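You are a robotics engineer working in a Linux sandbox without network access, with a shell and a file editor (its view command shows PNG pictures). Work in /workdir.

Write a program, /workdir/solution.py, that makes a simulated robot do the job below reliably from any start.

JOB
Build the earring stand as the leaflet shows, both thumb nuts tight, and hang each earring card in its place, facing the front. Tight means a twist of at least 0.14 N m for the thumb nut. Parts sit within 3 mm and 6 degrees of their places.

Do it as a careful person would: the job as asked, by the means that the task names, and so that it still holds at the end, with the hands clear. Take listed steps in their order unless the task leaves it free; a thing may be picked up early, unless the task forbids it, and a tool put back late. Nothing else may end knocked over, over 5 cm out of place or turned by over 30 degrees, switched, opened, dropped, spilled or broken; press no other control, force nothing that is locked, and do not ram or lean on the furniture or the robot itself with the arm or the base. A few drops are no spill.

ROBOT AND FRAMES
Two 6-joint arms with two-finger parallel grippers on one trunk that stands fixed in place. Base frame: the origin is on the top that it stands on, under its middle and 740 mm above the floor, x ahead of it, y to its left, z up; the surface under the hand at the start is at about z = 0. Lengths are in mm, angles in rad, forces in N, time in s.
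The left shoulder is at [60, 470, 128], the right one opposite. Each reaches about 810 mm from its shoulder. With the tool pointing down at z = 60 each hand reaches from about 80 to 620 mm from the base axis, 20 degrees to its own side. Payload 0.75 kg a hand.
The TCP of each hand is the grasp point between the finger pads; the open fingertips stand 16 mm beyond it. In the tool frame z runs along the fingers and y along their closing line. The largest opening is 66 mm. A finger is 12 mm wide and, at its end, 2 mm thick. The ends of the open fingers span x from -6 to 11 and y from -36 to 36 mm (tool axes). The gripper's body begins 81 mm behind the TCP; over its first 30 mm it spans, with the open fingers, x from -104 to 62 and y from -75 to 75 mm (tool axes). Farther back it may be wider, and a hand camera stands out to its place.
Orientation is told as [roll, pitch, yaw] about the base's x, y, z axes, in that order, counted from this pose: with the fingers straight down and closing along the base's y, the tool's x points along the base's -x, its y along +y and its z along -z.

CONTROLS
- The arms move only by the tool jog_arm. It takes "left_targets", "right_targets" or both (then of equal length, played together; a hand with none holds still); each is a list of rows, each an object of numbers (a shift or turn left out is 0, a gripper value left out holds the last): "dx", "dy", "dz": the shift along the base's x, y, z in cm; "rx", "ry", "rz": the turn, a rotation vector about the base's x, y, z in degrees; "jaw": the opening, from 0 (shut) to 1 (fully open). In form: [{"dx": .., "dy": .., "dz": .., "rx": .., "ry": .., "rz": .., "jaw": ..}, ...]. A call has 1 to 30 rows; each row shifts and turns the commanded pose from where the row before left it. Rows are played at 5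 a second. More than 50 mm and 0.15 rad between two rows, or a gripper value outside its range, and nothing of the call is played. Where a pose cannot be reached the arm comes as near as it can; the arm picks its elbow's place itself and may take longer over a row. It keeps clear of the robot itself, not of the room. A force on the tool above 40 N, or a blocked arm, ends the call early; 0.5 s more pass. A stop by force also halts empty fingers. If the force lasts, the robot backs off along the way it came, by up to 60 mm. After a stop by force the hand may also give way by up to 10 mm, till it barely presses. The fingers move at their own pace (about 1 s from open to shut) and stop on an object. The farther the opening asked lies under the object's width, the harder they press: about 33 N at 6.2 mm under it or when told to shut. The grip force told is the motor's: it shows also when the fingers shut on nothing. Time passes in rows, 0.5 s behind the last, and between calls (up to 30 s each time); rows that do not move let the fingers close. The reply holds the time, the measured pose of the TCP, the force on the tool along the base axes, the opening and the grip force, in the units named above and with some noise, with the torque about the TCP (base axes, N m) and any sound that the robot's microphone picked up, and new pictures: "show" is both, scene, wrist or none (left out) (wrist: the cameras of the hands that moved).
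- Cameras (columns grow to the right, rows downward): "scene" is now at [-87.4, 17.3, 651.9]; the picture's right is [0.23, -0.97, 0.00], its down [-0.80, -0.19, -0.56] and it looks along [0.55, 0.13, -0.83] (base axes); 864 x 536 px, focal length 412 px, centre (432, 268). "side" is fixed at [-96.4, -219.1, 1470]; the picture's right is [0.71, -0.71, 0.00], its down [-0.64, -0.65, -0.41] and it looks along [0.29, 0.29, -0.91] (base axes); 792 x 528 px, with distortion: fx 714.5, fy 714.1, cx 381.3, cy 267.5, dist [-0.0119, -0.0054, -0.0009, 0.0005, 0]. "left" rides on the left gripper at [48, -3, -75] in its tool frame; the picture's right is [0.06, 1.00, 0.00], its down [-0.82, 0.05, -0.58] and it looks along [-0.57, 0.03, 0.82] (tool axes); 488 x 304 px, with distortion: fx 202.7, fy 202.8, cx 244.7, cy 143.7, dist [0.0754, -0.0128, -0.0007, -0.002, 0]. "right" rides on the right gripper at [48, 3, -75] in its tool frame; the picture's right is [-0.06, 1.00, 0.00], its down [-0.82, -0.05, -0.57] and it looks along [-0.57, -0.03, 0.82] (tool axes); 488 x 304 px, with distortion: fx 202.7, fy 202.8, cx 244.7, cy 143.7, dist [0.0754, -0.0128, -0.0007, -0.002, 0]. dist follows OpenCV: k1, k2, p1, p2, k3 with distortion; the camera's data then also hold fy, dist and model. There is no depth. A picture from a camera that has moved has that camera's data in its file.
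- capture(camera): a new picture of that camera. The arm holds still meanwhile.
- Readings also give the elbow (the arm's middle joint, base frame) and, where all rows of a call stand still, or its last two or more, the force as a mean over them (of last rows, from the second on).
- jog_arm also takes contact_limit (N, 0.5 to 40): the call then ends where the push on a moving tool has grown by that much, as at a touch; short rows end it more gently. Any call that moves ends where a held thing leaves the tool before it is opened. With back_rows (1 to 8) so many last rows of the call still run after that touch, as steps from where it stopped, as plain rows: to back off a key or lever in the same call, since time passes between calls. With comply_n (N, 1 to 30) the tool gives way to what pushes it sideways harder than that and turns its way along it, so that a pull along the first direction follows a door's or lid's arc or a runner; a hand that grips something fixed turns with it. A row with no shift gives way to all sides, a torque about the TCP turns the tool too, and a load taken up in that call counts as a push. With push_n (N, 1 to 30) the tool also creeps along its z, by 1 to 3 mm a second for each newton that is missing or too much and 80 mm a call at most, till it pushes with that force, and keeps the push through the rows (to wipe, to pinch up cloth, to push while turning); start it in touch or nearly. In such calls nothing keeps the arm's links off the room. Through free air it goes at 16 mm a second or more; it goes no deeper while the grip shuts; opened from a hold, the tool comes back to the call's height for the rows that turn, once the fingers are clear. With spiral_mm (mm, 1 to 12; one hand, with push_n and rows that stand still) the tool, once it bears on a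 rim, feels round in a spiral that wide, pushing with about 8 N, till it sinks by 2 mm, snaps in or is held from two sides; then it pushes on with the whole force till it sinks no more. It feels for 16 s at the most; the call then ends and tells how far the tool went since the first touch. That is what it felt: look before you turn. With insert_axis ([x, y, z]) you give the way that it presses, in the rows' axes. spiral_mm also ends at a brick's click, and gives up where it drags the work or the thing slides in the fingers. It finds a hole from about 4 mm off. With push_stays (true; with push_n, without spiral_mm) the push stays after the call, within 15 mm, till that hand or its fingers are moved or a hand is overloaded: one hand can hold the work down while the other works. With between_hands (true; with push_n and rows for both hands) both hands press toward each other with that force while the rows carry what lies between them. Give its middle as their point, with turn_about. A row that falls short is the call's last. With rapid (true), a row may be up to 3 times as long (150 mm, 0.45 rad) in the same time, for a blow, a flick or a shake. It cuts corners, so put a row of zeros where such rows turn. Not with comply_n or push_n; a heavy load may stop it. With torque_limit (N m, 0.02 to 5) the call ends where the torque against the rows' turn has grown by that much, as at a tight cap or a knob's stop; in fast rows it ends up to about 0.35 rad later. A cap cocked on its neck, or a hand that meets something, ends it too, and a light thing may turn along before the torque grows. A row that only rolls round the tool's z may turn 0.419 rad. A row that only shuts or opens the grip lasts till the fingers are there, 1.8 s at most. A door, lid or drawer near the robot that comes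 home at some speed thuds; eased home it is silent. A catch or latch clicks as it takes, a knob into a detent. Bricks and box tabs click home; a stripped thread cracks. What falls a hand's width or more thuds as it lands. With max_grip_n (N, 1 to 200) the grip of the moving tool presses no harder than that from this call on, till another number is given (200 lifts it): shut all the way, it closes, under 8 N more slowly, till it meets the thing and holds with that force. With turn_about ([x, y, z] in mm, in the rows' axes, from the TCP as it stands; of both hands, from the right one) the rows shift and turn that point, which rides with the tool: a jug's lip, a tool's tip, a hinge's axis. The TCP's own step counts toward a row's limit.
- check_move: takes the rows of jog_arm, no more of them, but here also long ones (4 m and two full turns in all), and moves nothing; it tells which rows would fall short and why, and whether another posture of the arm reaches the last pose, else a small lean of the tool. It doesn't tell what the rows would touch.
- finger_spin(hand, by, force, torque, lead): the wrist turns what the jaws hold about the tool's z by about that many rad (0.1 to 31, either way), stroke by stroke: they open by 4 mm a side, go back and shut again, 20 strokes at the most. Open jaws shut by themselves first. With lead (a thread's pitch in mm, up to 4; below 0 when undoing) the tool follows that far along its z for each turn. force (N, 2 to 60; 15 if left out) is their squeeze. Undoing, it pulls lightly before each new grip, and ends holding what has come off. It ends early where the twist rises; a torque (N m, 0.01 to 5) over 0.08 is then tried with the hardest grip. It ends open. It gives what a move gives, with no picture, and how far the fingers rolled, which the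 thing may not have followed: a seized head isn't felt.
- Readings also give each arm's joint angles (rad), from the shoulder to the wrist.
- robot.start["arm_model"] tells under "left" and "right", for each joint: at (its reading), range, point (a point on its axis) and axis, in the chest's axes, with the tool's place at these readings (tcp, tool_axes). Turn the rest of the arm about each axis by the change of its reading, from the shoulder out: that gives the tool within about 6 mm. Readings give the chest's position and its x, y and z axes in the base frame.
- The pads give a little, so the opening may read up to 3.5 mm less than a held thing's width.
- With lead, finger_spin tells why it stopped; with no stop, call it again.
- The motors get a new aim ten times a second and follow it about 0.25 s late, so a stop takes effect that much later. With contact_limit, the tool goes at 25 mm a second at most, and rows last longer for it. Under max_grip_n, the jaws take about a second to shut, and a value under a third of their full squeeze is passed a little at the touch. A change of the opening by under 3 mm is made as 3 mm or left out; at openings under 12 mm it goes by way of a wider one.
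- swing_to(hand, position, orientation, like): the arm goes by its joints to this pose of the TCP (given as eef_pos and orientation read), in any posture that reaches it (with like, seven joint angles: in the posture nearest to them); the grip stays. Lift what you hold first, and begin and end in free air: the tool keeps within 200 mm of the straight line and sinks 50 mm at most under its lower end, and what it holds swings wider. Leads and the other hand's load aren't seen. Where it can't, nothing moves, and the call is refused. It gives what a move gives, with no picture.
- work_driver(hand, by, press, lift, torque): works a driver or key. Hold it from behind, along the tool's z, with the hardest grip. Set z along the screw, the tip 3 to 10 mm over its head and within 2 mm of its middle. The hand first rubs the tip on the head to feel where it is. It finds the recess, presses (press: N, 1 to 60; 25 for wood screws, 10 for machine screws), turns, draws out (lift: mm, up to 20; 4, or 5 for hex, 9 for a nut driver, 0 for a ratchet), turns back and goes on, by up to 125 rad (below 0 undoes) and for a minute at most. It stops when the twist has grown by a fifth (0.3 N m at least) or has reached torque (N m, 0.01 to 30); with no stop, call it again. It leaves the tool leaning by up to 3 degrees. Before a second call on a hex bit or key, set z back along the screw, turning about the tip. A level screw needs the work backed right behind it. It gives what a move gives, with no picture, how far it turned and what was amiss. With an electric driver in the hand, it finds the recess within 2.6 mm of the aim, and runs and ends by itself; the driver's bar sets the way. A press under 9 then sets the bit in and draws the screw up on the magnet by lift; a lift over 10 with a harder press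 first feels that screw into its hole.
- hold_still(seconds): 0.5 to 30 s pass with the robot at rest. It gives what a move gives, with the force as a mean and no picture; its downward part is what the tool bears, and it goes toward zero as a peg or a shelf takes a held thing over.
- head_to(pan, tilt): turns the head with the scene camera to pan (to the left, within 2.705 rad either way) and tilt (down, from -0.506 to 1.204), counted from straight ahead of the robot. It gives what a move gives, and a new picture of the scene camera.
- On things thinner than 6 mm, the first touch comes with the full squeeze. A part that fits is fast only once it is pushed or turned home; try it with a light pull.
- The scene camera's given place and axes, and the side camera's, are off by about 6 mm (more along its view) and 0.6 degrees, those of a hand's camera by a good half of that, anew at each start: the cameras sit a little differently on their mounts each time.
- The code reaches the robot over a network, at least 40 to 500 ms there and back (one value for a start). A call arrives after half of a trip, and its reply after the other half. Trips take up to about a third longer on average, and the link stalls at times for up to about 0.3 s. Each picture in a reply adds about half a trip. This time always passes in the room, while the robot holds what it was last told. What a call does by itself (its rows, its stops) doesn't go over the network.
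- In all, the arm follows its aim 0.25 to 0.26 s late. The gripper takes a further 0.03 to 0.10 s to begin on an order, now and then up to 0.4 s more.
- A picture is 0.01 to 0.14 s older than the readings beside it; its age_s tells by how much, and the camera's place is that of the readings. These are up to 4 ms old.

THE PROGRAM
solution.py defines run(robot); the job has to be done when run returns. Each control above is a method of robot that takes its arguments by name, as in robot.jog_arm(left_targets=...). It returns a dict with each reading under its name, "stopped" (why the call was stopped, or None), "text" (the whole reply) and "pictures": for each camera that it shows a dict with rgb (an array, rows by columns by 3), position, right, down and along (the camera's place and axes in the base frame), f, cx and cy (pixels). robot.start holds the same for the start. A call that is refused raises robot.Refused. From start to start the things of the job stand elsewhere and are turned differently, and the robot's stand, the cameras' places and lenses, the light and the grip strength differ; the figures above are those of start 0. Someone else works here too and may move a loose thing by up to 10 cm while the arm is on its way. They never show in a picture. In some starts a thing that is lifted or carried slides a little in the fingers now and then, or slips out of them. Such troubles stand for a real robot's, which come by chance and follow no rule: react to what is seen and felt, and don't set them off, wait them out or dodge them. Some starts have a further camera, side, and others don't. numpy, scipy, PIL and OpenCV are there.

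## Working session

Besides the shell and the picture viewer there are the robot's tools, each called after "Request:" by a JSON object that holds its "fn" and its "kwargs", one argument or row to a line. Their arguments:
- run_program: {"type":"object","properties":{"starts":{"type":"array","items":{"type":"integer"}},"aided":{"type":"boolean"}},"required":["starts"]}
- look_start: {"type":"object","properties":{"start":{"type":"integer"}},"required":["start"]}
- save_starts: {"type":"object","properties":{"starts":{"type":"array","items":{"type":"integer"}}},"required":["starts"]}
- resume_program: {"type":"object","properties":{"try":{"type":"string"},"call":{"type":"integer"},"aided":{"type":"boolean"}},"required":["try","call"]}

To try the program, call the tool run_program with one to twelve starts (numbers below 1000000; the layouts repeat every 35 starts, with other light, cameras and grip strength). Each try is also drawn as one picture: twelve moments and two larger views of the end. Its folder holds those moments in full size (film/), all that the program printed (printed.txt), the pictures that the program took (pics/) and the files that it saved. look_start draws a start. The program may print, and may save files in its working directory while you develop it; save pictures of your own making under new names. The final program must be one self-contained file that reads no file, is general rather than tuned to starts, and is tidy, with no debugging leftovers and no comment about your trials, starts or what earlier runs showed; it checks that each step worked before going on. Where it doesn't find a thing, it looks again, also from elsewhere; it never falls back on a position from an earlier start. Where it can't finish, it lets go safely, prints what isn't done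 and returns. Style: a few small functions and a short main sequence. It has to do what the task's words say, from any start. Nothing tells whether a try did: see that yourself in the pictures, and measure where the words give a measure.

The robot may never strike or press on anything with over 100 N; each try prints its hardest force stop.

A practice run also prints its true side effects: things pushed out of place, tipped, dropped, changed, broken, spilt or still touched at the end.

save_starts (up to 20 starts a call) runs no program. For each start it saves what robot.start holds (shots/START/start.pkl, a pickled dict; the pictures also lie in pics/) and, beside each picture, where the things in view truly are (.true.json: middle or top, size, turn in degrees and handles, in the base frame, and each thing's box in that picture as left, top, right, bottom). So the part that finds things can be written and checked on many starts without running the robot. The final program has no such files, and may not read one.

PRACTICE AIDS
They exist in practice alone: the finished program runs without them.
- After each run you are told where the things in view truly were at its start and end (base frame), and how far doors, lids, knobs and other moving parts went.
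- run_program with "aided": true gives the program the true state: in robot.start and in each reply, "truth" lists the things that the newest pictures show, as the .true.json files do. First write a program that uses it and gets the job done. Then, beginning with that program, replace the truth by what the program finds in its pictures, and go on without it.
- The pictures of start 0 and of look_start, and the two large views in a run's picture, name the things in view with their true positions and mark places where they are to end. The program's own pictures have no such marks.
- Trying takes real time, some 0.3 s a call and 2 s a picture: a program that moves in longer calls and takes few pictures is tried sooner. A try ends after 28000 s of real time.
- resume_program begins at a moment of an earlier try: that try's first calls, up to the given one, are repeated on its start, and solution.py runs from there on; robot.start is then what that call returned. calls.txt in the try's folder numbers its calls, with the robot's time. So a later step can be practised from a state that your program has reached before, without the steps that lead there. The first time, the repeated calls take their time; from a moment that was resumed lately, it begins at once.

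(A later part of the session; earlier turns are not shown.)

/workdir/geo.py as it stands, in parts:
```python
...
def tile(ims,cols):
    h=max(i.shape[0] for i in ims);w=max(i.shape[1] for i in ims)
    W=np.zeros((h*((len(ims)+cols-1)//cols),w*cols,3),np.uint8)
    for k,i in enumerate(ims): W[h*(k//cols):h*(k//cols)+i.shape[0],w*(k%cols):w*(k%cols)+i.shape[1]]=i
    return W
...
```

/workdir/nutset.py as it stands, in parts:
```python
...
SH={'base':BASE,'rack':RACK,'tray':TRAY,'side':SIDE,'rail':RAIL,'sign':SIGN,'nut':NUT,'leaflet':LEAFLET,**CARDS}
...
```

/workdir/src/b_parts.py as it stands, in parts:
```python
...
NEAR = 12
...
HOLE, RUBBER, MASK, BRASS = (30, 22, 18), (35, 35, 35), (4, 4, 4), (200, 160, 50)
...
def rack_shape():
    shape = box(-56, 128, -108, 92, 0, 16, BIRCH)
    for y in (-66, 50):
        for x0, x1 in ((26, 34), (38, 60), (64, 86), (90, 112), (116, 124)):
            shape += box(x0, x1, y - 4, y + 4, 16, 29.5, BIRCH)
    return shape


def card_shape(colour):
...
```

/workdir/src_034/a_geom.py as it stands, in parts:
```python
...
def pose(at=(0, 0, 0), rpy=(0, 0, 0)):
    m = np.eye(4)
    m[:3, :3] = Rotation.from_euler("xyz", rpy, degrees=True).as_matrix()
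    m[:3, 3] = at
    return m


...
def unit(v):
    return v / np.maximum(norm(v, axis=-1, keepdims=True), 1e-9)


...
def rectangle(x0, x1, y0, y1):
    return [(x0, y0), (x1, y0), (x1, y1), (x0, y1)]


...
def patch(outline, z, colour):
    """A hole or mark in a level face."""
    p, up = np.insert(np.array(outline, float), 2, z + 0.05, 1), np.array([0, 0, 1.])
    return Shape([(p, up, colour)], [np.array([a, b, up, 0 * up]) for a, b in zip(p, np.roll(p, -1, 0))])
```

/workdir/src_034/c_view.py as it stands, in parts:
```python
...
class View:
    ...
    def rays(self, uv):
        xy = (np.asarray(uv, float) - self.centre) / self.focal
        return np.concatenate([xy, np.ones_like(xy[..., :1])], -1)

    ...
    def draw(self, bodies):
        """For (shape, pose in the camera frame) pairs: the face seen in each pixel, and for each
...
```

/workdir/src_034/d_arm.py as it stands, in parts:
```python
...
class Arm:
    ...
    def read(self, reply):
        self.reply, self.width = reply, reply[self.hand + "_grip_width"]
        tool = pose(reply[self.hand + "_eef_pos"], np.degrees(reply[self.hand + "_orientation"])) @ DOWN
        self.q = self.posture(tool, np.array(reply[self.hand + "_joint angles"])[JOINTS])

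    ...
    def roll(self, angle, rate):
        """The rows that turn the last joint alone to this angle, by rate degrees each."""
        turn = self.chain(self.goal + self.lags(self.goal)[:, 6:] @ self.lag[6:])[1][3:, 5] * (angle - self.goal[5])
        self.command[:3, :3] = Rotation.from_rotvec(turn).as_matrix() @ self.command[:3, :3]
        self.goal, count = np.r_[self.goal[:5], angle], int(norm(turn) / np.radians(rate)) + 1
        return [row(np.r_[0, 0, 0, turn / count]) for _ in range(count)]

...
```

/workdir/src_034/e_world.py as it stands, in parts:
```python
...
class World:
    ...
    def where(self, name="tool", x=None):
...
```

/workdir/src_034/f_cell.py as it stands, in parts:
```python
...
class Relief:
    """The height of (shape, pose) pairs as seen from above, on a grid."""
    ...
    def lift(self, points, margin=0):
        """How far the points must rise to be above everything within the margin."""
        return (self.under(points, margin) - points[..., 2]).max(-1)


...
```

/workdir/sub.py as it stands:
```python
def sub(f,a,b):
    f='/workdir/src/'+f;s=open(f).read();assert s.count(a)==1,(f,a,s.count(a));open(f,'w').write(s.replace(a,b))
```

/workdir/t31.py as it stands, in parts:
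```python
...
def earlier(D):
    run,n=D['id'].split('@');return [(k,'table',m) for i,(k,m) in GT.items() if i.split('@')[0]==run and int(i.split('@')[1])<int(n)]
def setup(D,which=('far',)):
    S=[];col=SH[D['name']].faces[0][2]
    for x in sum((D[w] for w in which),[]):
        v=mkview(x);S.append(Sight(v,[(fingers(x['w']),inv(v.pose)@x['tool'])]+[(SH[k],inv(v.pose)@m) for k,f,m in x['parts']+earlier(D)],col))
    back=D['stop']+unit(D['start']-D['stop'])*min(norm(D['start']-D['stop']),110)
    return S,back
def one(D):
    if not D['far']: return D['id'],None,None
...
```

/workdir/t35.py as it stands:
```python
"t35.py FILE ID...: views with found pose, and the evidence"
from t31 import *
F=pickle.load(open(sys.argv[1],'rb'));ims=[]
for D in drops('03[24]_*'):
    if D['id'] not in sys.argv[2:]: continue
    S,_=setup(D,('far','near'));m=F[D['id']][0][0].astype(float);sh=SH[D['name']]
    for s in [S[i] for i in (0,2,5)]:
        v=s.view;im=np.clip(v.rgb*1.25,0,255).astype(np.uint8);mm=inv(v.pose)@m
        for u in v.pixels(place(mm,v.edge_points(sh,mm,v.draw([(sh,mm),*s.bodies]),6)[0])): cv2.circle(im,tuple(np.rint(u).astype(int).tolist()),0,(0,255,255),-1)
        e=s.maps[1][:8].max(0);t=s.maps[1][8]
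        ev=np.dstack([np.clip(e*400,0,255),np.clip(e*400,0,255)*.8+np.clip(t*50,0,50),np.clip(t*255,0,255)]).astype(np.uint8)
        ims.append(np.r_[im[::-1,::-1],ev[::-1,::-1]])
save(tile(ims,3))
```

View /workdir/v/a.png

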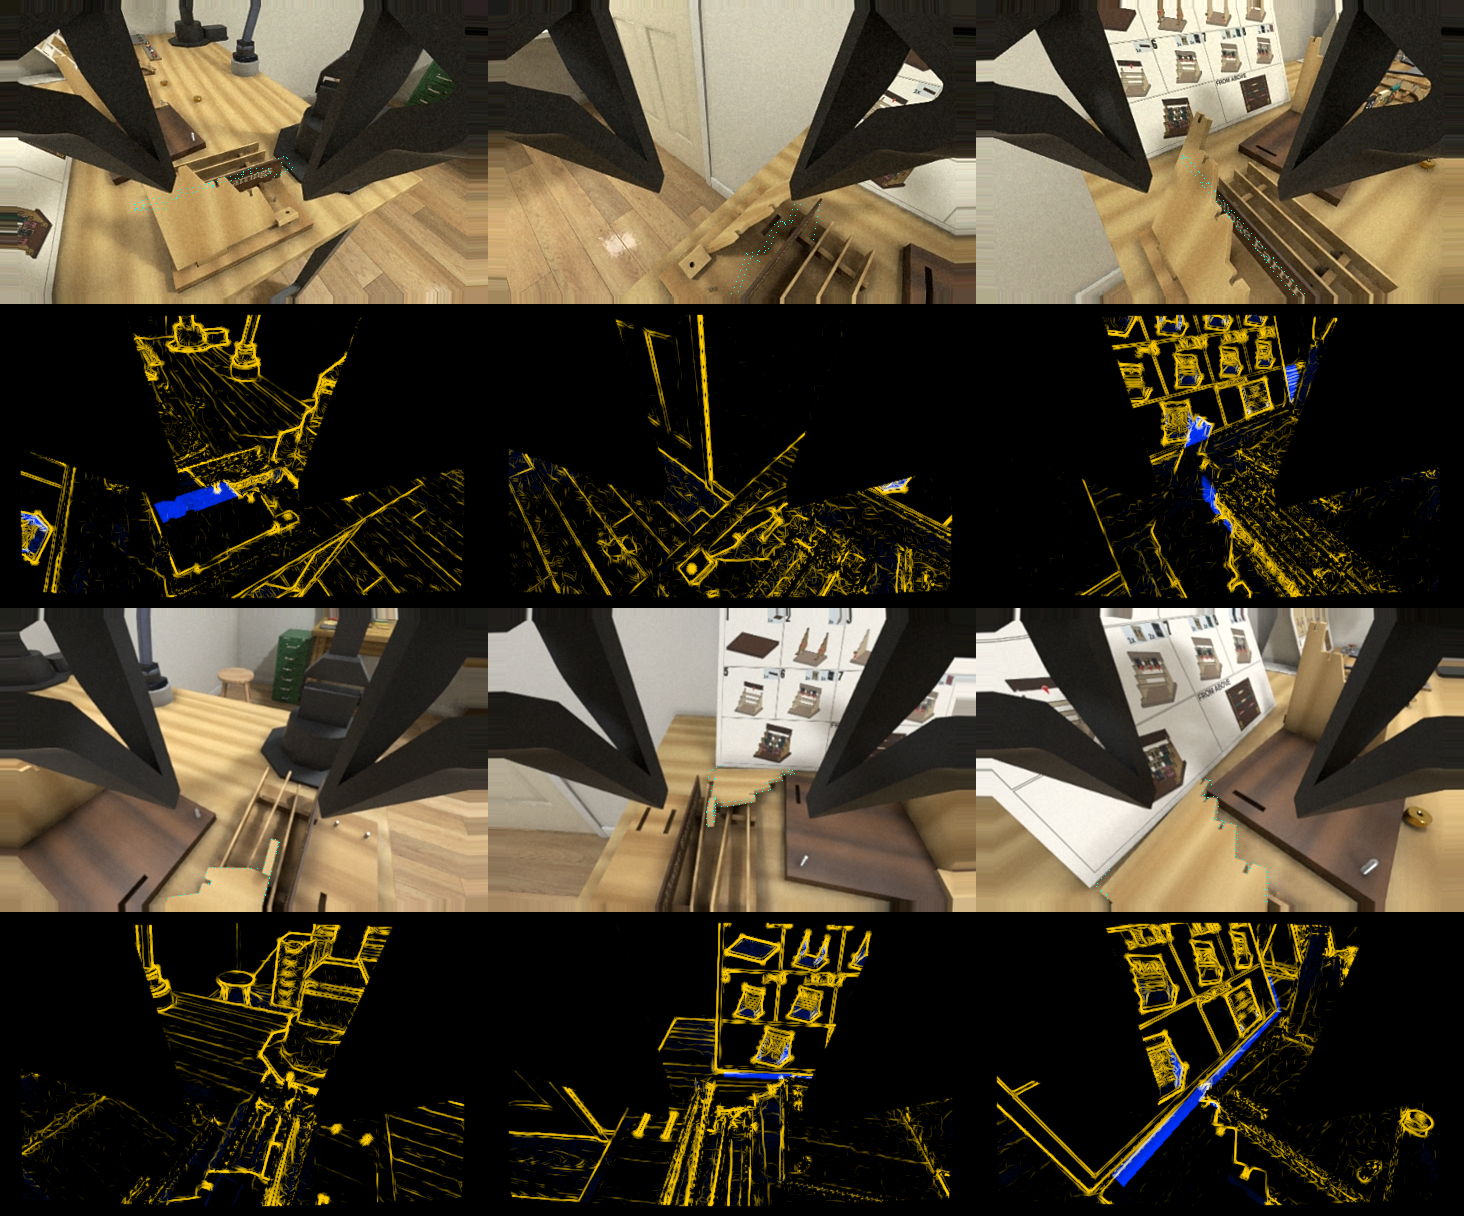

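```bash
cd /workdir; python3 - <<'X'
from sub import sub
sub('b_parts.py','''            shape += box(x0, x1, y - 4, y + 4, 16, 29.5, BIRCH)
''','''            shape += box(x0, x1, y - 4, y + 4, 16, 29.5, BIRCH)
    for x in (-40, 0):
        shape += patch(rectangle(x - 3.45, x + 3.45, 21.5, 62.5), 16, HOLE) + box(x - 2, x + 2, -76, -72, 16, 23, STEEL)
''')
X
cat > src/n_search.py <<'X'
# ---------------------------------------------------------------- finding a part that has fallen

TINTS = np.array([[1, 1, 1], [-1, 1, 0], [0, -1, 1]]).T / (1.2, 0.07, 0.07)  # log colour to brightness and two tints
HALF_TURNS = [np.diag([*signs, 1.]) for signs in ((1, 1, 1), (1, -1, -1), (-1, 1, -1), (-1, -1, 1))]


def directed_edges(level):
    """For eight directions, how sharply an image steps at each pixel; soft grain and shade count for little."""
    y, x = np.mgrid[-6:7, -6:7]
    maps = []
    for turn in np.arange(8) * np.pi / 8:
        across, along = x * np.cos(turn) + y * np.sin(turn), y * np.cos(turn) - x * np.sin(turn)
        kernels = [across * np.exp(-0.5 * (across / width) ** 2 - along ** 2 / 10) for width in (0.8, 1.7)]
        sharp, soft = (cv2.filter2D(level.astype(np.float32), -1, k / (k * across).sum()) for k in kernels)
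        maps.append(np.sqrt(np.maximum((sharp * (sharp - soft)).mean(2), 0)))
    return np.array(maps)


class Sight:
    """A picture as evidence for a missing part: its colour, and edges that the known bodies do not explain."""

    def __init__(self, view, bodies, colour):
        self.view, self.bodies, self.to_view = view, bodies, inv(view.pose).astype(np.float32)
        face, body, planes, colours = view.draw(bodies)
        self.near = (planes[face] * view.rays(np.indices(view.size).T)).sum(-1).astype(np.float32)
        hidden = np.array([shape.faces[0][2] in (MASK, PAPER) for shape, _ in bodies] + [False])[body[face]]
        free = cv2.erode((view.valid & ~hidden).astype(np.uint8), np.ones((9, 9))) > 0
        seen, expected = np.log(view.light), colours[face]
        found = directed_edges(seen)
        faint = FAINT + 2 * np.median(found.max(0)[free])
        found = found ** 2 / (found ** 2 + faint ** 2) * (found / (found.max(0) + 1e-6)) ** 3
        drawn = directed_edges(np.random.default_rng(0).random((len(planes), 6))[face])
        drawn = (drawn > 0.03) & (drawn > 0.5 * drawn.max(0))
        new = [free & (cv2.dilate(edges.astype(np.uint8), np.ones((3, 3))) == 0) for edges in drawn]
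        seen = seen - np.median((seen - expected)[free], 0)
        misfit = [norm((seen - c) @ TINTS, axis=-1) for c in (expected, np.log(np.array(colour) * 0.85 + 18))]
        tint = (np.minimum(cv2.erode(misfit[0], np.ones((3, 3))), 3.5) - np.minimum(misfit[1], 4)) / 3
        inside = (TINT * np.clip(tint, -0.5, 1) - BUSY * (found.max(0) - 0.15)) * free
        self.maps = {}
        for blur in (4, 2, 1):
            maps = [cv2.dilate(edges * ok, np.ones((blur // 2 * 2 + 1,) * 2)) for edges, ok in zip(found, new)]
            maps = [m - (cv2.blur(m, (25, 25)) + BIAS) * ok for m, ok in zip(maps, new)]
            self.maps[blur] = np.array([cv2.GaussianBlur(m, (0, 0), blur * 0.6) for m in [*maps, inside]], np.float32)

    def evidence(self, points, directions, blur):
        """How well points (x, y, z along the last axis but one) go with edges in these directions, or with a face."""
        x, y, z = np.moveaxis(self.to_view[:3, :3] @ points + self.to_view[:3, 3:], -2, 0)
        dx, dy, dz = np.moveaxis(self.to_view[:3, :3] @ directions, -2, 0)
        near = 1 / np.maximum(z, NEAR)
        x, y = x * near, y * near
        kind = np.rint(np.arctan2(dx - x * dz, y * dz - dy) * np.float32(8 / np.pi)).astype(np.int32) & 7
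        u, v = (np.clip(a * np.float32(f) + np.float32(c + 0.5), 0, n - 1).astype(np.int32)
                for a, f, c, n in zip((x, y), self.view.focal, self.view.centre, self.view.size))
        return self.maps[blur][np.where(directions.any(-2), kind, 8), v, u] * (self.near[v, u] < near * 1.02)


FAINT, TINT, BUSY, BIAS = 0.006, 0.6, 0.3, 0.08


class Probes:
    """Points on a shape's sharp edges, with their directions and the faces beside them, and points within its faces."""

    def __init__(self, shape, count):
        e = np.array([edge for edge in shape.edges if edge[2] @ edge[3] < 0.87])
        lengths = np.cumsum(norm(e[:, 1] - e[:, 0], axis=1))
        at = np.interp((np.arange(count) + 0.5) / count * lengths[-1], np.r_[0, lengths], np.arange(len(e) + 1))
        e = e[at.astype(int)]
        points = e[:, 0] + (at % 1)[:, None] * (e[:, 1] - e[:, 0])
        inner = points.mean(0) + (points[::3] - points.mean(0)) * np.resize([0.85, 0.6, 0.75, 0.4], (len(e[::3]), 1))
        self.points, self.directions, *self.normals = (
            np.r_[a, b].T.astype(np.float32) for a, b in
            ((points, inner), (unit(e[:, 1] - e[:, 0]), 0 * inner), (e[:, 2], 0 * inner + 1), (e[:, 3], 0 * inner - 1)))

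    def facing(self, eyes):
        return np.any([eyes @ n > (n * self.points).sum(0) for n in self.normals], 0)

    def marks(self, poses, sights, blur):
        turns, shifts = poses[:, :3, :3], poses[:, :3, 3:]
        points, directions = turns @ self.points + shifts, turns @ self.directions
        return sum(sight.evidence(points, directions, blur)
                   * self.facing(((sight.view.pose[:3, 3:] - shifts) * turns).sum(1).astype(np.float32))
                   for sight in sights).mean(1)


def many(turns, shifts):
    poses = np.tile(np.eye(4, dtype=np.float32), (len(shifts), 1, 1))
    poses[:, :3, :3], poses[:, :3, 3] = turns.as_matrix(), shifts
    return poses


def random_turns(size, count, rng):
    """Ways in which a thing of this size may lie, lean or stand; lying is the most likely."""
    faces = Rotation.from_euler("xy", [(0, 90), (90, 0), (0, 0), (0, -90), (-90, 0), (180, 0)], degrees=True)
    lying = faces[rng.choice(6, count, p=np.tile(size ** -0.7, 2) / 2 / (size ** -0.7).sum())]
    tilts = rng.normal(size=(count, 3)) * rng.choice([0.03, 0.15, 0.45], (count, 1))
    return Rotation.from_rotvec(tilts) * Rotation.from_euler("z", rng.uniform(0, 2 * np.pi, (count, 1))) * lying


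def rough_poses(sights, probes, turns, centre, reach, step=4):
    """For each turn, the best place on a grid round the centre."""
    rim, span = int(norm(probes.points, axis=0).max() / step) + 2, 2 * reach // step
    size, corner = (2 * rim + 14, span + 2 * rim, span + 2 * rim), np.r_[centre[:2] - reach - rim * step, 0]
    grid = (np.indices(size).reshape(3, -1)[::-1] * step + corner[:, None]).astype(np.float32)
    kinds = np.array([pose(rpy=(0, up, turn))[:3, 0] for up, count in ((0, 8), (40, 4), (-40, 4), (90, 1))
                      for turn in np.arange(count) * 180 / count] + [np.zeros(3)], np.float32)
    volumes = np.array([(200 / len(sights) * sum(sight.evidence(grid, kind[:, None], 4) for sight in sights))
                        .astype(np.int16).reshape(size) for kind in kinds])
    shifts = []
    for turn in turns.as_matrix():
        cells = np.rint(turn @ probes.points / step).astype(int)
        kind = np.where(probes.directions.any(0), abs(kinds @ turn @ probes.directions).argmax(0), -1)
        offset, total = np.array([rim, rim, -cells[2].min()]), np.zeros((14, span, span), np.int16)
        for k, x, y, z in np.c_[kind, cells.T + offset][probes.facing(turn[2] * 300)]:
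            total += volumes[k, z:z + 14, y:y + span, x:x + span]
        shifts.append(corner + step * (np.unravel_index(total.argmax(), total.shape)[::-1] + offset))
    return many(turns, shifts)


def likely_poses(shape, sights, reliefs, centre, reach, count=4000):
    """Poses of a shape that go best with the sights and rest on something, the best first; and their marks."""
    rng, low, high = np.random.default_rng(0), shape.points.min(0), shape.points.max(0)
    middle, size = pose((low + high) / 2), high - low
    few, more = (Probes(shape.at(inv(middle)), number) for number in (60, 180))
    levers = np.hypot(np.roll(size, 1), np.roll(size, 2)) / 2

    def marks(poses, probes, blur):
        points = np.moveaxis(poses[:, :3, :3] @ few.points + poses[:, :3, 3:], 1, 2)
        amiss = np.maximum(reliefs[0].lift(points) - 14, 0) + np.maximum(-reliefs[1].lift(points, 4) - 3, 0)
        return np.concatenate([probes.marks(some, sights, blur) for some in np.array_split(poses, len(poses) // 500 + 1)]) - amiss / 50

    poses = rough_poses(sights, few, random_turns(size, count, rng), centre, reach)
    poses = poses[np.argsort(-marks(poses, few, 4))]
    for keep, probes, blur, rounds in ((300, few, 4, 3), (100, few, 2, 6), (8, more, 2, 5), (12, more, 1, 14)):
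        coarse = np.c_[poses[:, :3, 3] / 12, poses[:, :3, :2].reshape(-1, 6) * 2]
        poses = poses[np.sort(np.unique(np.rint(coarse), axis=0, return_index=True)[1])[:keep]]
        if keep == 8:
            poses = (poses[:, None] @ np.float32(HALF_TURNS)).reshape(-1, 4, 4)
        for _ in range(rounds):
            steps = rng.normal(size=(len(poses), 50, 6)) * rng.choice([0.3, 1, 2.5], (len(poses), 50, 1)) * blur
            steps = (steps * rng.choice([0, 1], steps.shape) * (np.arange(50) > 0)[:, None]).reshape(-1, 6)
            tries = np.repeat(poses, 50, 0) @ many(Rotation.from_rotvec(steps[:, 3:] / levers), steps[:, :3] * (size / 100 + 0.6))
            found = marks(tries, probes, blur).reshape(-1, 50)
            poses = tries[np.arange(len(poses)) * 50 + found.argmax(1)]
        poses = poses[np.argsort(-found.max(1))]
    return poses @ inv(middle), np.sort(found.max(1))[::-1]
X
python3 - <<'X'
s=open('/workdir/t31.py').read()
s=s.replace("    return S,back\n","    parts=D['far'][-1]['parts']+earlier(D)\n    return S,[Relief([(SH[k],m) for k,f,m in parts if k in ('base','rack','tray')]),Relief([(SH[k],m) for k,f,m in parts])],back\n")
s=s.replace("S,back=","S,R,back=").replace("(sh,S,","(sh,S,R,")
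open('/workdir/t31.py','w').write(s)
X
sed -i 's/S,_=setup/S,_,_=setup/' t35.py
export OMP_NUM_THREADS=1 OPENBLAS_NUM_THREADS=1; time python3 t31.py gt side rail sign black cream teal pink
```

```text
32:7@296 teal 7 10s err 7 sc 0.87 tilt 85 85 | good 0 0.87
32:12@29 side 7 12s err 10 sc 0.53 tilt 30 30 | good 0 0.53
34:16@71 side 7 11s err 3 sc 0.78 tilt 92 92 | good 0 0.78
34:17@86 rail 7 11s err 2 sc 0.67 tilt 2 0 | good 0 0.67
34:17@115 rail 7 11s err 9 sc 0.61 tilt 67 4 | good 0 0.61
34:17@143 rail 7 10s err 3 sc 0.61 tilt 96 90 | good 0 0.61
34:18@73 rail 7 10s err 3 sc 1.25 tilt 93 90 | good 0 1.25
34:17@171 sign 7 11s err 2 sc 0.46 tilt 0 0 | good 0 0.46
34:18@206 cream 7 10s err 1 sc 0.53 tilt 97 80 | good 0 0.53
34:18@141 sign 7 10s err 3 sc 1.14 tilt 89 90 | good 0 1.14
34:18@255 teal 7 9s err 2 sc 0.61 tilt 178 180 | good 0 0.61
34:18@330 pink 7 9s err 1 sc 1.46 tilt 98 80 | good 0 1.46
34:19@161 black 4 6s err 7 sc 0.87 tilt 79 80 | good 0 0.87
34:19@180 cream 7 9s err 6 sc 1.45 tilt 124 124 | good 0 1.45
34:19@206 black 4 7s err 6 sc 0.51 tilt 97 102 | good 0 0.51
34:19@225 teal 7 10s err 5 sc 0.69 tilt 6 4 | good 0 0.69
34:19@267 teal 7 9s err 5 sc 1.88 tilt 85 85 | good 0 1.88
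34:21@88 rail 7 10s err 3 sc 0.66 tilt 8 0 | good 0 0.66
34:21@116 rail 7 10s err 2 sc 0.69 tilt 3 0 | good 0 0.69
34:21@144 rail 7 10s err 13 sc 0.50 tilt 81 0 | good 3 0.50
34:21@172 sign 7 11s err 1 sc 0.65 tilt 90 90 | good 0 0.65
34:22@103 rail 7 11s err 7 sc 0.65 tilt 2 0 | good 0 0.65
34:22@155 sign 7 10s err 7 sc 0.88 tilt 72 74 | good 0 0.88
34:22@224 black 7 10s err 8 sc 1.17 tilt 80 80 | good 0 1.17
34:22@253 teal 7 10s err 8 sc 0.55 tilt 5 4 | good 0 0.55
34:22@314 pink 7 9s err 9 sc 1.15 tilt 71 106 | good 0 1.15
34:23@159 black 4 6s err 4 sc 0.68 tilt 91 85 | good 0 0.68
34:25@90 rail 7 10s err 7 sc 0.65 tilt 1 0 | good 0 0.65
34:24@70 side 7 10s err 4 sc 0.43 tilt 89 89 | good 0 0.43
34:25@118 rail 7 9s err 8 sc 0.92 tilt 62 63 | good 0 0.92
34:25@146 rail 7 9s err 7 sc 1.09 tilt 90 90 | good 0 1.09
34:25@174 sign 7 10s err 8 sc 0.78 tilt 77 76 | good 0 0.78
34:26@107 rail 7 10s err 15 sc 0.50 tilt 0 0 | good 6 0.47
34:26@172 teal 7 10s err 15 sc 0.71 tilt 85 85 | good None 0.71
34:26@135 sign 7 11s err 14 sc 0.39 tilt 0 0 | good None 0.39
34:26@198 cream 7 10s err 25 sc 0.39 tilt 40 4 | good None 0.39
34:26@240 pink 7 10s err 14 sc 1.46 tilt 97 80 | good None 1.46
34:27@208 black 4 7s err 9 sc 0.39 tilt 94 80 | good 0 0.39
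34:27@164 black 7 9s err 9 sc 0.58 tilt 5 2 | good 0 0.58
34:27@228 teal 7 10s err 11 sc 0.72 tilt 98 80 | good 0 0.72
34:27@318 black 7 10s err 11 sc 0.80 tilt 7 4 | good 0 0.80
34:27@344 pink 7 10s err 9 sc 1.33 tilt 100 80 | good 0 1.33
real	3m27.976s
user	6m41.448s
sys	0m2.312s
```

```bash
cd /workdir; wc -l src/*.py; cat src/a_geom.py src/b_parts.py
```

```text
  118 src/a_geom.py
   96 src/b_parts.py
  185 src/c_view.py
   71 src/c_wsearch.py
  171 src/d_arm.py
   77 src/e_world.py
  212 src/f_cell.py
   76 src/g_survey.py
   44 src/h_sides.py
  117 src/i_nuts.py
   72 src/j_bars.py
   75 src/k_tray.py
   81 src/l_cards.py
  103 src/m_main.py
  145 src/n_search.py
 1643 total
from functools import cached_property, lru_cache

import cv2
import numpy as np
from numpy.linalg import inv, norm
from scipy.spatial.transform import Rotation


# ---------------------------------------------------------------- poses (4x4, mm)

def pose(at=(0, 0, 0), rpy=(0, 0, 0)):
    m = np.eye(4)
    m[:3, :3] = Rotation.from_euler("xyz", rpy, degrees=True).as_matrix()
    m[:3, 3] = at
    return m


def from_vec(v):
    m = np.eye(4)
    m[:3, :3] = Rotation.from_rotvec(v[3:]).as_matrix()
    m[:3, 3] = v[:3]
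    return m


def to_vec(m):
    return np.r_[m[:3, 3], Rotation.from_matrix(m[:3, :3]).as_rotvec()]


def place(m, points):
    return np.asarray(points, float) @ m[:3, :3].T + m[:3, 3]


def adjoint(m):
    """Carries a small motion (shift, turn) from the frame m into its parent frame."""
    r = m[:3, :3]
    return np.block([[r, np.cross(m[:3, 3], r.T).T], [np.zeros((3, 3)), r]])


def spread(mm, deg):
    """Covariance of a small motion with these standard deviations."""
    return np.diag(np.r_[np.broadcast_to(mm, 3), np.radians(np.broadcast_to(deg, 3))] ** 2)


def moved(cov, m):
    return adjoint(m) @ cov @ adjoint(m).T


def unit(v):
    return v / np.maximum(norm(v, axis=-1, keepdims=True), 1e-9)


# ---------------------------------------------------------------- shapes

class Shape:
    """Flat faces (corners, normal, colour) and edges (two ends, the normals of both sides)."""

    def __init__(self, faces=(), edges=()):
        self.faces, self.edges = list(faces), list(edges)

    def __add__(self, other):
        return Shape(self.faces + other.faces, self.edges + other.edges)

    def at(self, m):
        r = m[:3, :3]
        return Shape([(place(m, p), r @ n, c) for p, n, c in self.faces],
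                     [np.r_[place(m, e[:2]), e[2:] @ r.T] for e in self.edges])

    @cached_property
    def points(self):
        """Points on the surface, about 4 mm apart."""
        lines = []
        for p, _, _ in self.faces:
            lines += list(np.linspace(p[:2], p[:1:-1], int(norm(p[2] - p[1]) / 4) + 2) if len(p) == 4
                          else zip(p, np.roll(p, -1, 0)))
        points = np.concatenate([np.linspace(a, b, int(norm(b - a) / 4) + 2) for a, b in lines])
        return points[np.unique(np.round(points / 1.5), axis=0, return_index=True)[1]]


def loft(lower, upper, colour):
    """The solid between two flat outlines with matching corners."""
    a, b = np.array(lower, float), np.array(upper, float)
    up = unit(np.cross(a, np.roll(a, -1, 0)).sum(0))
    if up @ (b - a).sum(0) < 0:
        a, b, up = a[::-1], b[::-1], -up
    a2, b2 = np.roll(a, -1, 0), np.roll(b, -1, 0)
    out = unit(np.cross(b2 - a, b - a2))
    faces, edges = [(a, -up, colour), (b, up, colour)], []
    for i, n in enumerate(out):
        faces.append((np.array([a[i], a2[i], b2[i], b[i]]), n, colour))
        edges += [np.array([a[i], a2[i], n, -up]), np.array([b[i], b2[i], n, up]),
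                  np.array([a[i], b[i], n, out[i - 1]])]
    return Shape(faces, edges)


def plate(outline, axis, lo, hi, colour):
    return loft(np.insert(np.array(outline, float), axis, lo, 1),
                np.insert(np.array(outline, float), axis, hi, 1), colour)


def rectangle(x0, x1, y0, y1):
    return [(x0, y0), (x1, y0), (x1, y1), (x0, y1)]


def circle(x, y, r, n=16):
    t = np.arange(n) * 2 * np.pi / n
    return np.c_[x + r * np.cos(t), y + r * np.sin(t)]


def box(x0, x1, y0, y1, z0, z1, colour):
    return plate(rectangle(x0, x1, y0, y1), 2, z0, z1, colour)


def patch(outline, z, colour):
    """A hole or mark in a level face."""
    p, up = np.insert(np.array(outline, float), 2, z + 0.05, 1), np.array([0, 0, 1.])
    return Shape([(p, up, colour)], [np.array([a, b, up, 0 * up]) for a, b in zip(p, np.roll(p, -1, 0))])


# ---------------------------------------------------------------- the parts (mm)
# Stand frame: x to the right and y to the back as seen from the front, z up from the table.

NEAR = 12
TABLE, WALNUT, BIRCH, STEEL = (200, 170, 110), (102, 80, 60), (200, 165, 105), (150, 150, 150)
HOLE, RUBBER, MASK, BRASS = (30, 22, 18), (35, 35, 35), (4, 4, 4), (200, 160, 50)
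SHADE, PAPER, MIRROR = (90, 68, 40), (235, 235, 235), (165, 128, 52)
CARD_COLOURS = {"black": ((58, 56, 52), (60, 75, 150), (125, 120, 110)),  # the card, its stones and its leaves
                "cream": ((235, 225, 180), (75, 115, 60), (135, 105, 40)),
                "teal": ((60, 140, 130), (210, 120, 60), (150, 85, 50)),
                "pink": ((230, 152, 150), (215, 200, 160), (145, 110, 40))}
TOP, SIDE_X, STUD_Y, STUD_TOP, FOOT = 16, 85, -72, 33, 8
NOTCHES = [(-24, 62), (14, 90), (52, 118), (78, 146)]  # (y, height) on a side: three rails, the sign


def notch(at, level, half, depth, chamfer):
    c = np.sign(depth) * chamfer
    return [(at - half - chamfer, level), (at - half, level + c), (at - half, level + depth),
            (at + half, level + depth), (at + half, level + c), (at + half + chamfer, level)]


def base_shape():
    shape = box(-104, 104, -90, 90, 0, TOP, WALNUT)
    for x in (-SIDE_X, SIDE_X):
        shape += patch(rectangle(x - 3.45, x + 3.45, 23.5, 64.5), TOP, HOLE)
        shape += plate(circle(x, STUD_Y, 2.55), 2, TOP, STUD_TOP, STEEL)
    return shape


def side_shape():
    outline = [(-56, 0)]
    for y, z in NOTCHES:
        outline += [(y - 12 if z < 140 else 68, z), *notch(y, z, 1.87, -8, 0.8), (min(y + 12, 87), z)]
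    outline += [(87, 0), (64, 0), (64, -10), (24, -10), (24, 0)]
    return (plate(outline, 0, -3, 3, BIRCH) + box(-11, 11, -83, -50, 0, FOOT, BIRCH)
            + patch(circle(0, STUD_Y, 3), FOOT, HOLE))


def bar_shape(height, colour):
    outline = [(-98, 0), *notch(-SIDE_X, 0, 3.5, 6, 2.3), *notch(SIDE_X, 0, 3.5, 6, 2.3), (98, 0)]
    return plate(outline + [(98, height), (-98, height)], 1, -1.5, 1.5, colour)


def rack_shape():
    shape = box(-56, 128, -108, 92, 0, 16, BIRCH)
    for y in (-66, 50):
        for x0, x1 in ((26, 34), (38, 60), (64, 86), (90, 112), (116, 124)):
            shape += box(x0, x1, y - 4, y + 4, 16, 29.5, BIRCH)
    for x in (-40, 0):
        shape += patch(rectangle(x - 3.45, x + 3.45, 21.5, 62.5), 16, HOLE) + box(x - 2, x + 2, -76, -72, 16, 23, STEEL)
    return shape


def card_shape(colour):
    """The origin is under the middle of the hook, where the rail's top comes."""
    outline = [(-3.95, -48.4), (-2.35, -48.4), (-2.35, 0), (2.35, 0), (2.35, -6), (4.2, -10), (5.2, -9.5),
               (3.95, -6), (3.95, 1.6), (-3.95, 1.6)]
    paper, stone, leaf = CARD_COLOURS[colour]
    earrings = Shape()
    for x in (-8.3, 8.3):
        earrings += patch(circle(x, -9.8, 4.4, 8), 5.2, stone)
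        earrings += patch([(x, -14.5), (x - 4.3, -18), (x - 4.3, -24), (x, -31), (x + 4.3, -24), (x + 4.3, -18)], 5, leaf)
    return plate(outline, 0, -18, 18, paper) + earrings.at(pose(rpy=(90, 0, 0)))


def tray_shape():
    shape = box(-78, 78, -80, 80, 0, 18, BIRCH)
    for y in (-56, 0, 56):
        shape += patch(rectangle(-78, 78, y - 2.4, y + 2.4), 18, SHADE)
    return shape


@lru_cache(64)
def fingers(width, colour=MASK):
    """Both fingers in the tool frame: all of them as a mask, or their tapered ends to be fitted."""
    rings = [(-0.9, 9.1, 0.07, 1.3, 15.3), (-17.4, 18.7, 4.7, 22.4, -32), (-26, 27, 7, 28, -56), (-22, 22, 5, 28, -80)]
    shape = Shape()
    for sign in (-1, 1):
        ends = [[(x, sign * (y + width / 2), r[4]) for x, y in rectangle(*r[:4])] for r in rings]
        for lower, upper in zip(ends, ends[1:] if colour == MASK else ends[1:2]):
            shape += loft(lower, upper, colour)
    shape.edges = [e for e in shape.edges if e[:2, 2].max() > 0
                   and not any(p[0] > 15 and abs(p[1]) < width / 2 + 10 for p in e[:2])]
    return shape


PALM = (box(-40, 40, -75, 75, -90, -81, MASK) + box(-104, -40, -38, 38, -90, -81, MASK)
        + box(30, 66, -24, 24, -70, -60, MASK))
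BASE, SIDE, RACK = base_shape(), side_shape(), rack_shape()
TRAY, CARDS = tray_shape(), {colour: card_shape(colour) for colour in CARD_COLOURS}
NUT_FAR = plate(circle(0, 0, 10.5, 24), 2, 3.5, 12, BRASS) + patch(circle(0, 0, 2.75), 12, HOLE)
NUT = Shape(plate(circle(0, 0, 11, 24), 2, 4, 12.8, MIRROR).faces) + patch(circle(0, 0, 10.9, 24), 13, MIRROR)
LEAFLET = box(-205, 205, 0, 1.5, 0, 310, PAPER).at(pose(rpy=(-33, 0, 0)))
RAIL, SIGN = bar_shape(20, BIRCH), bar_shape(46, WALNUT)
```

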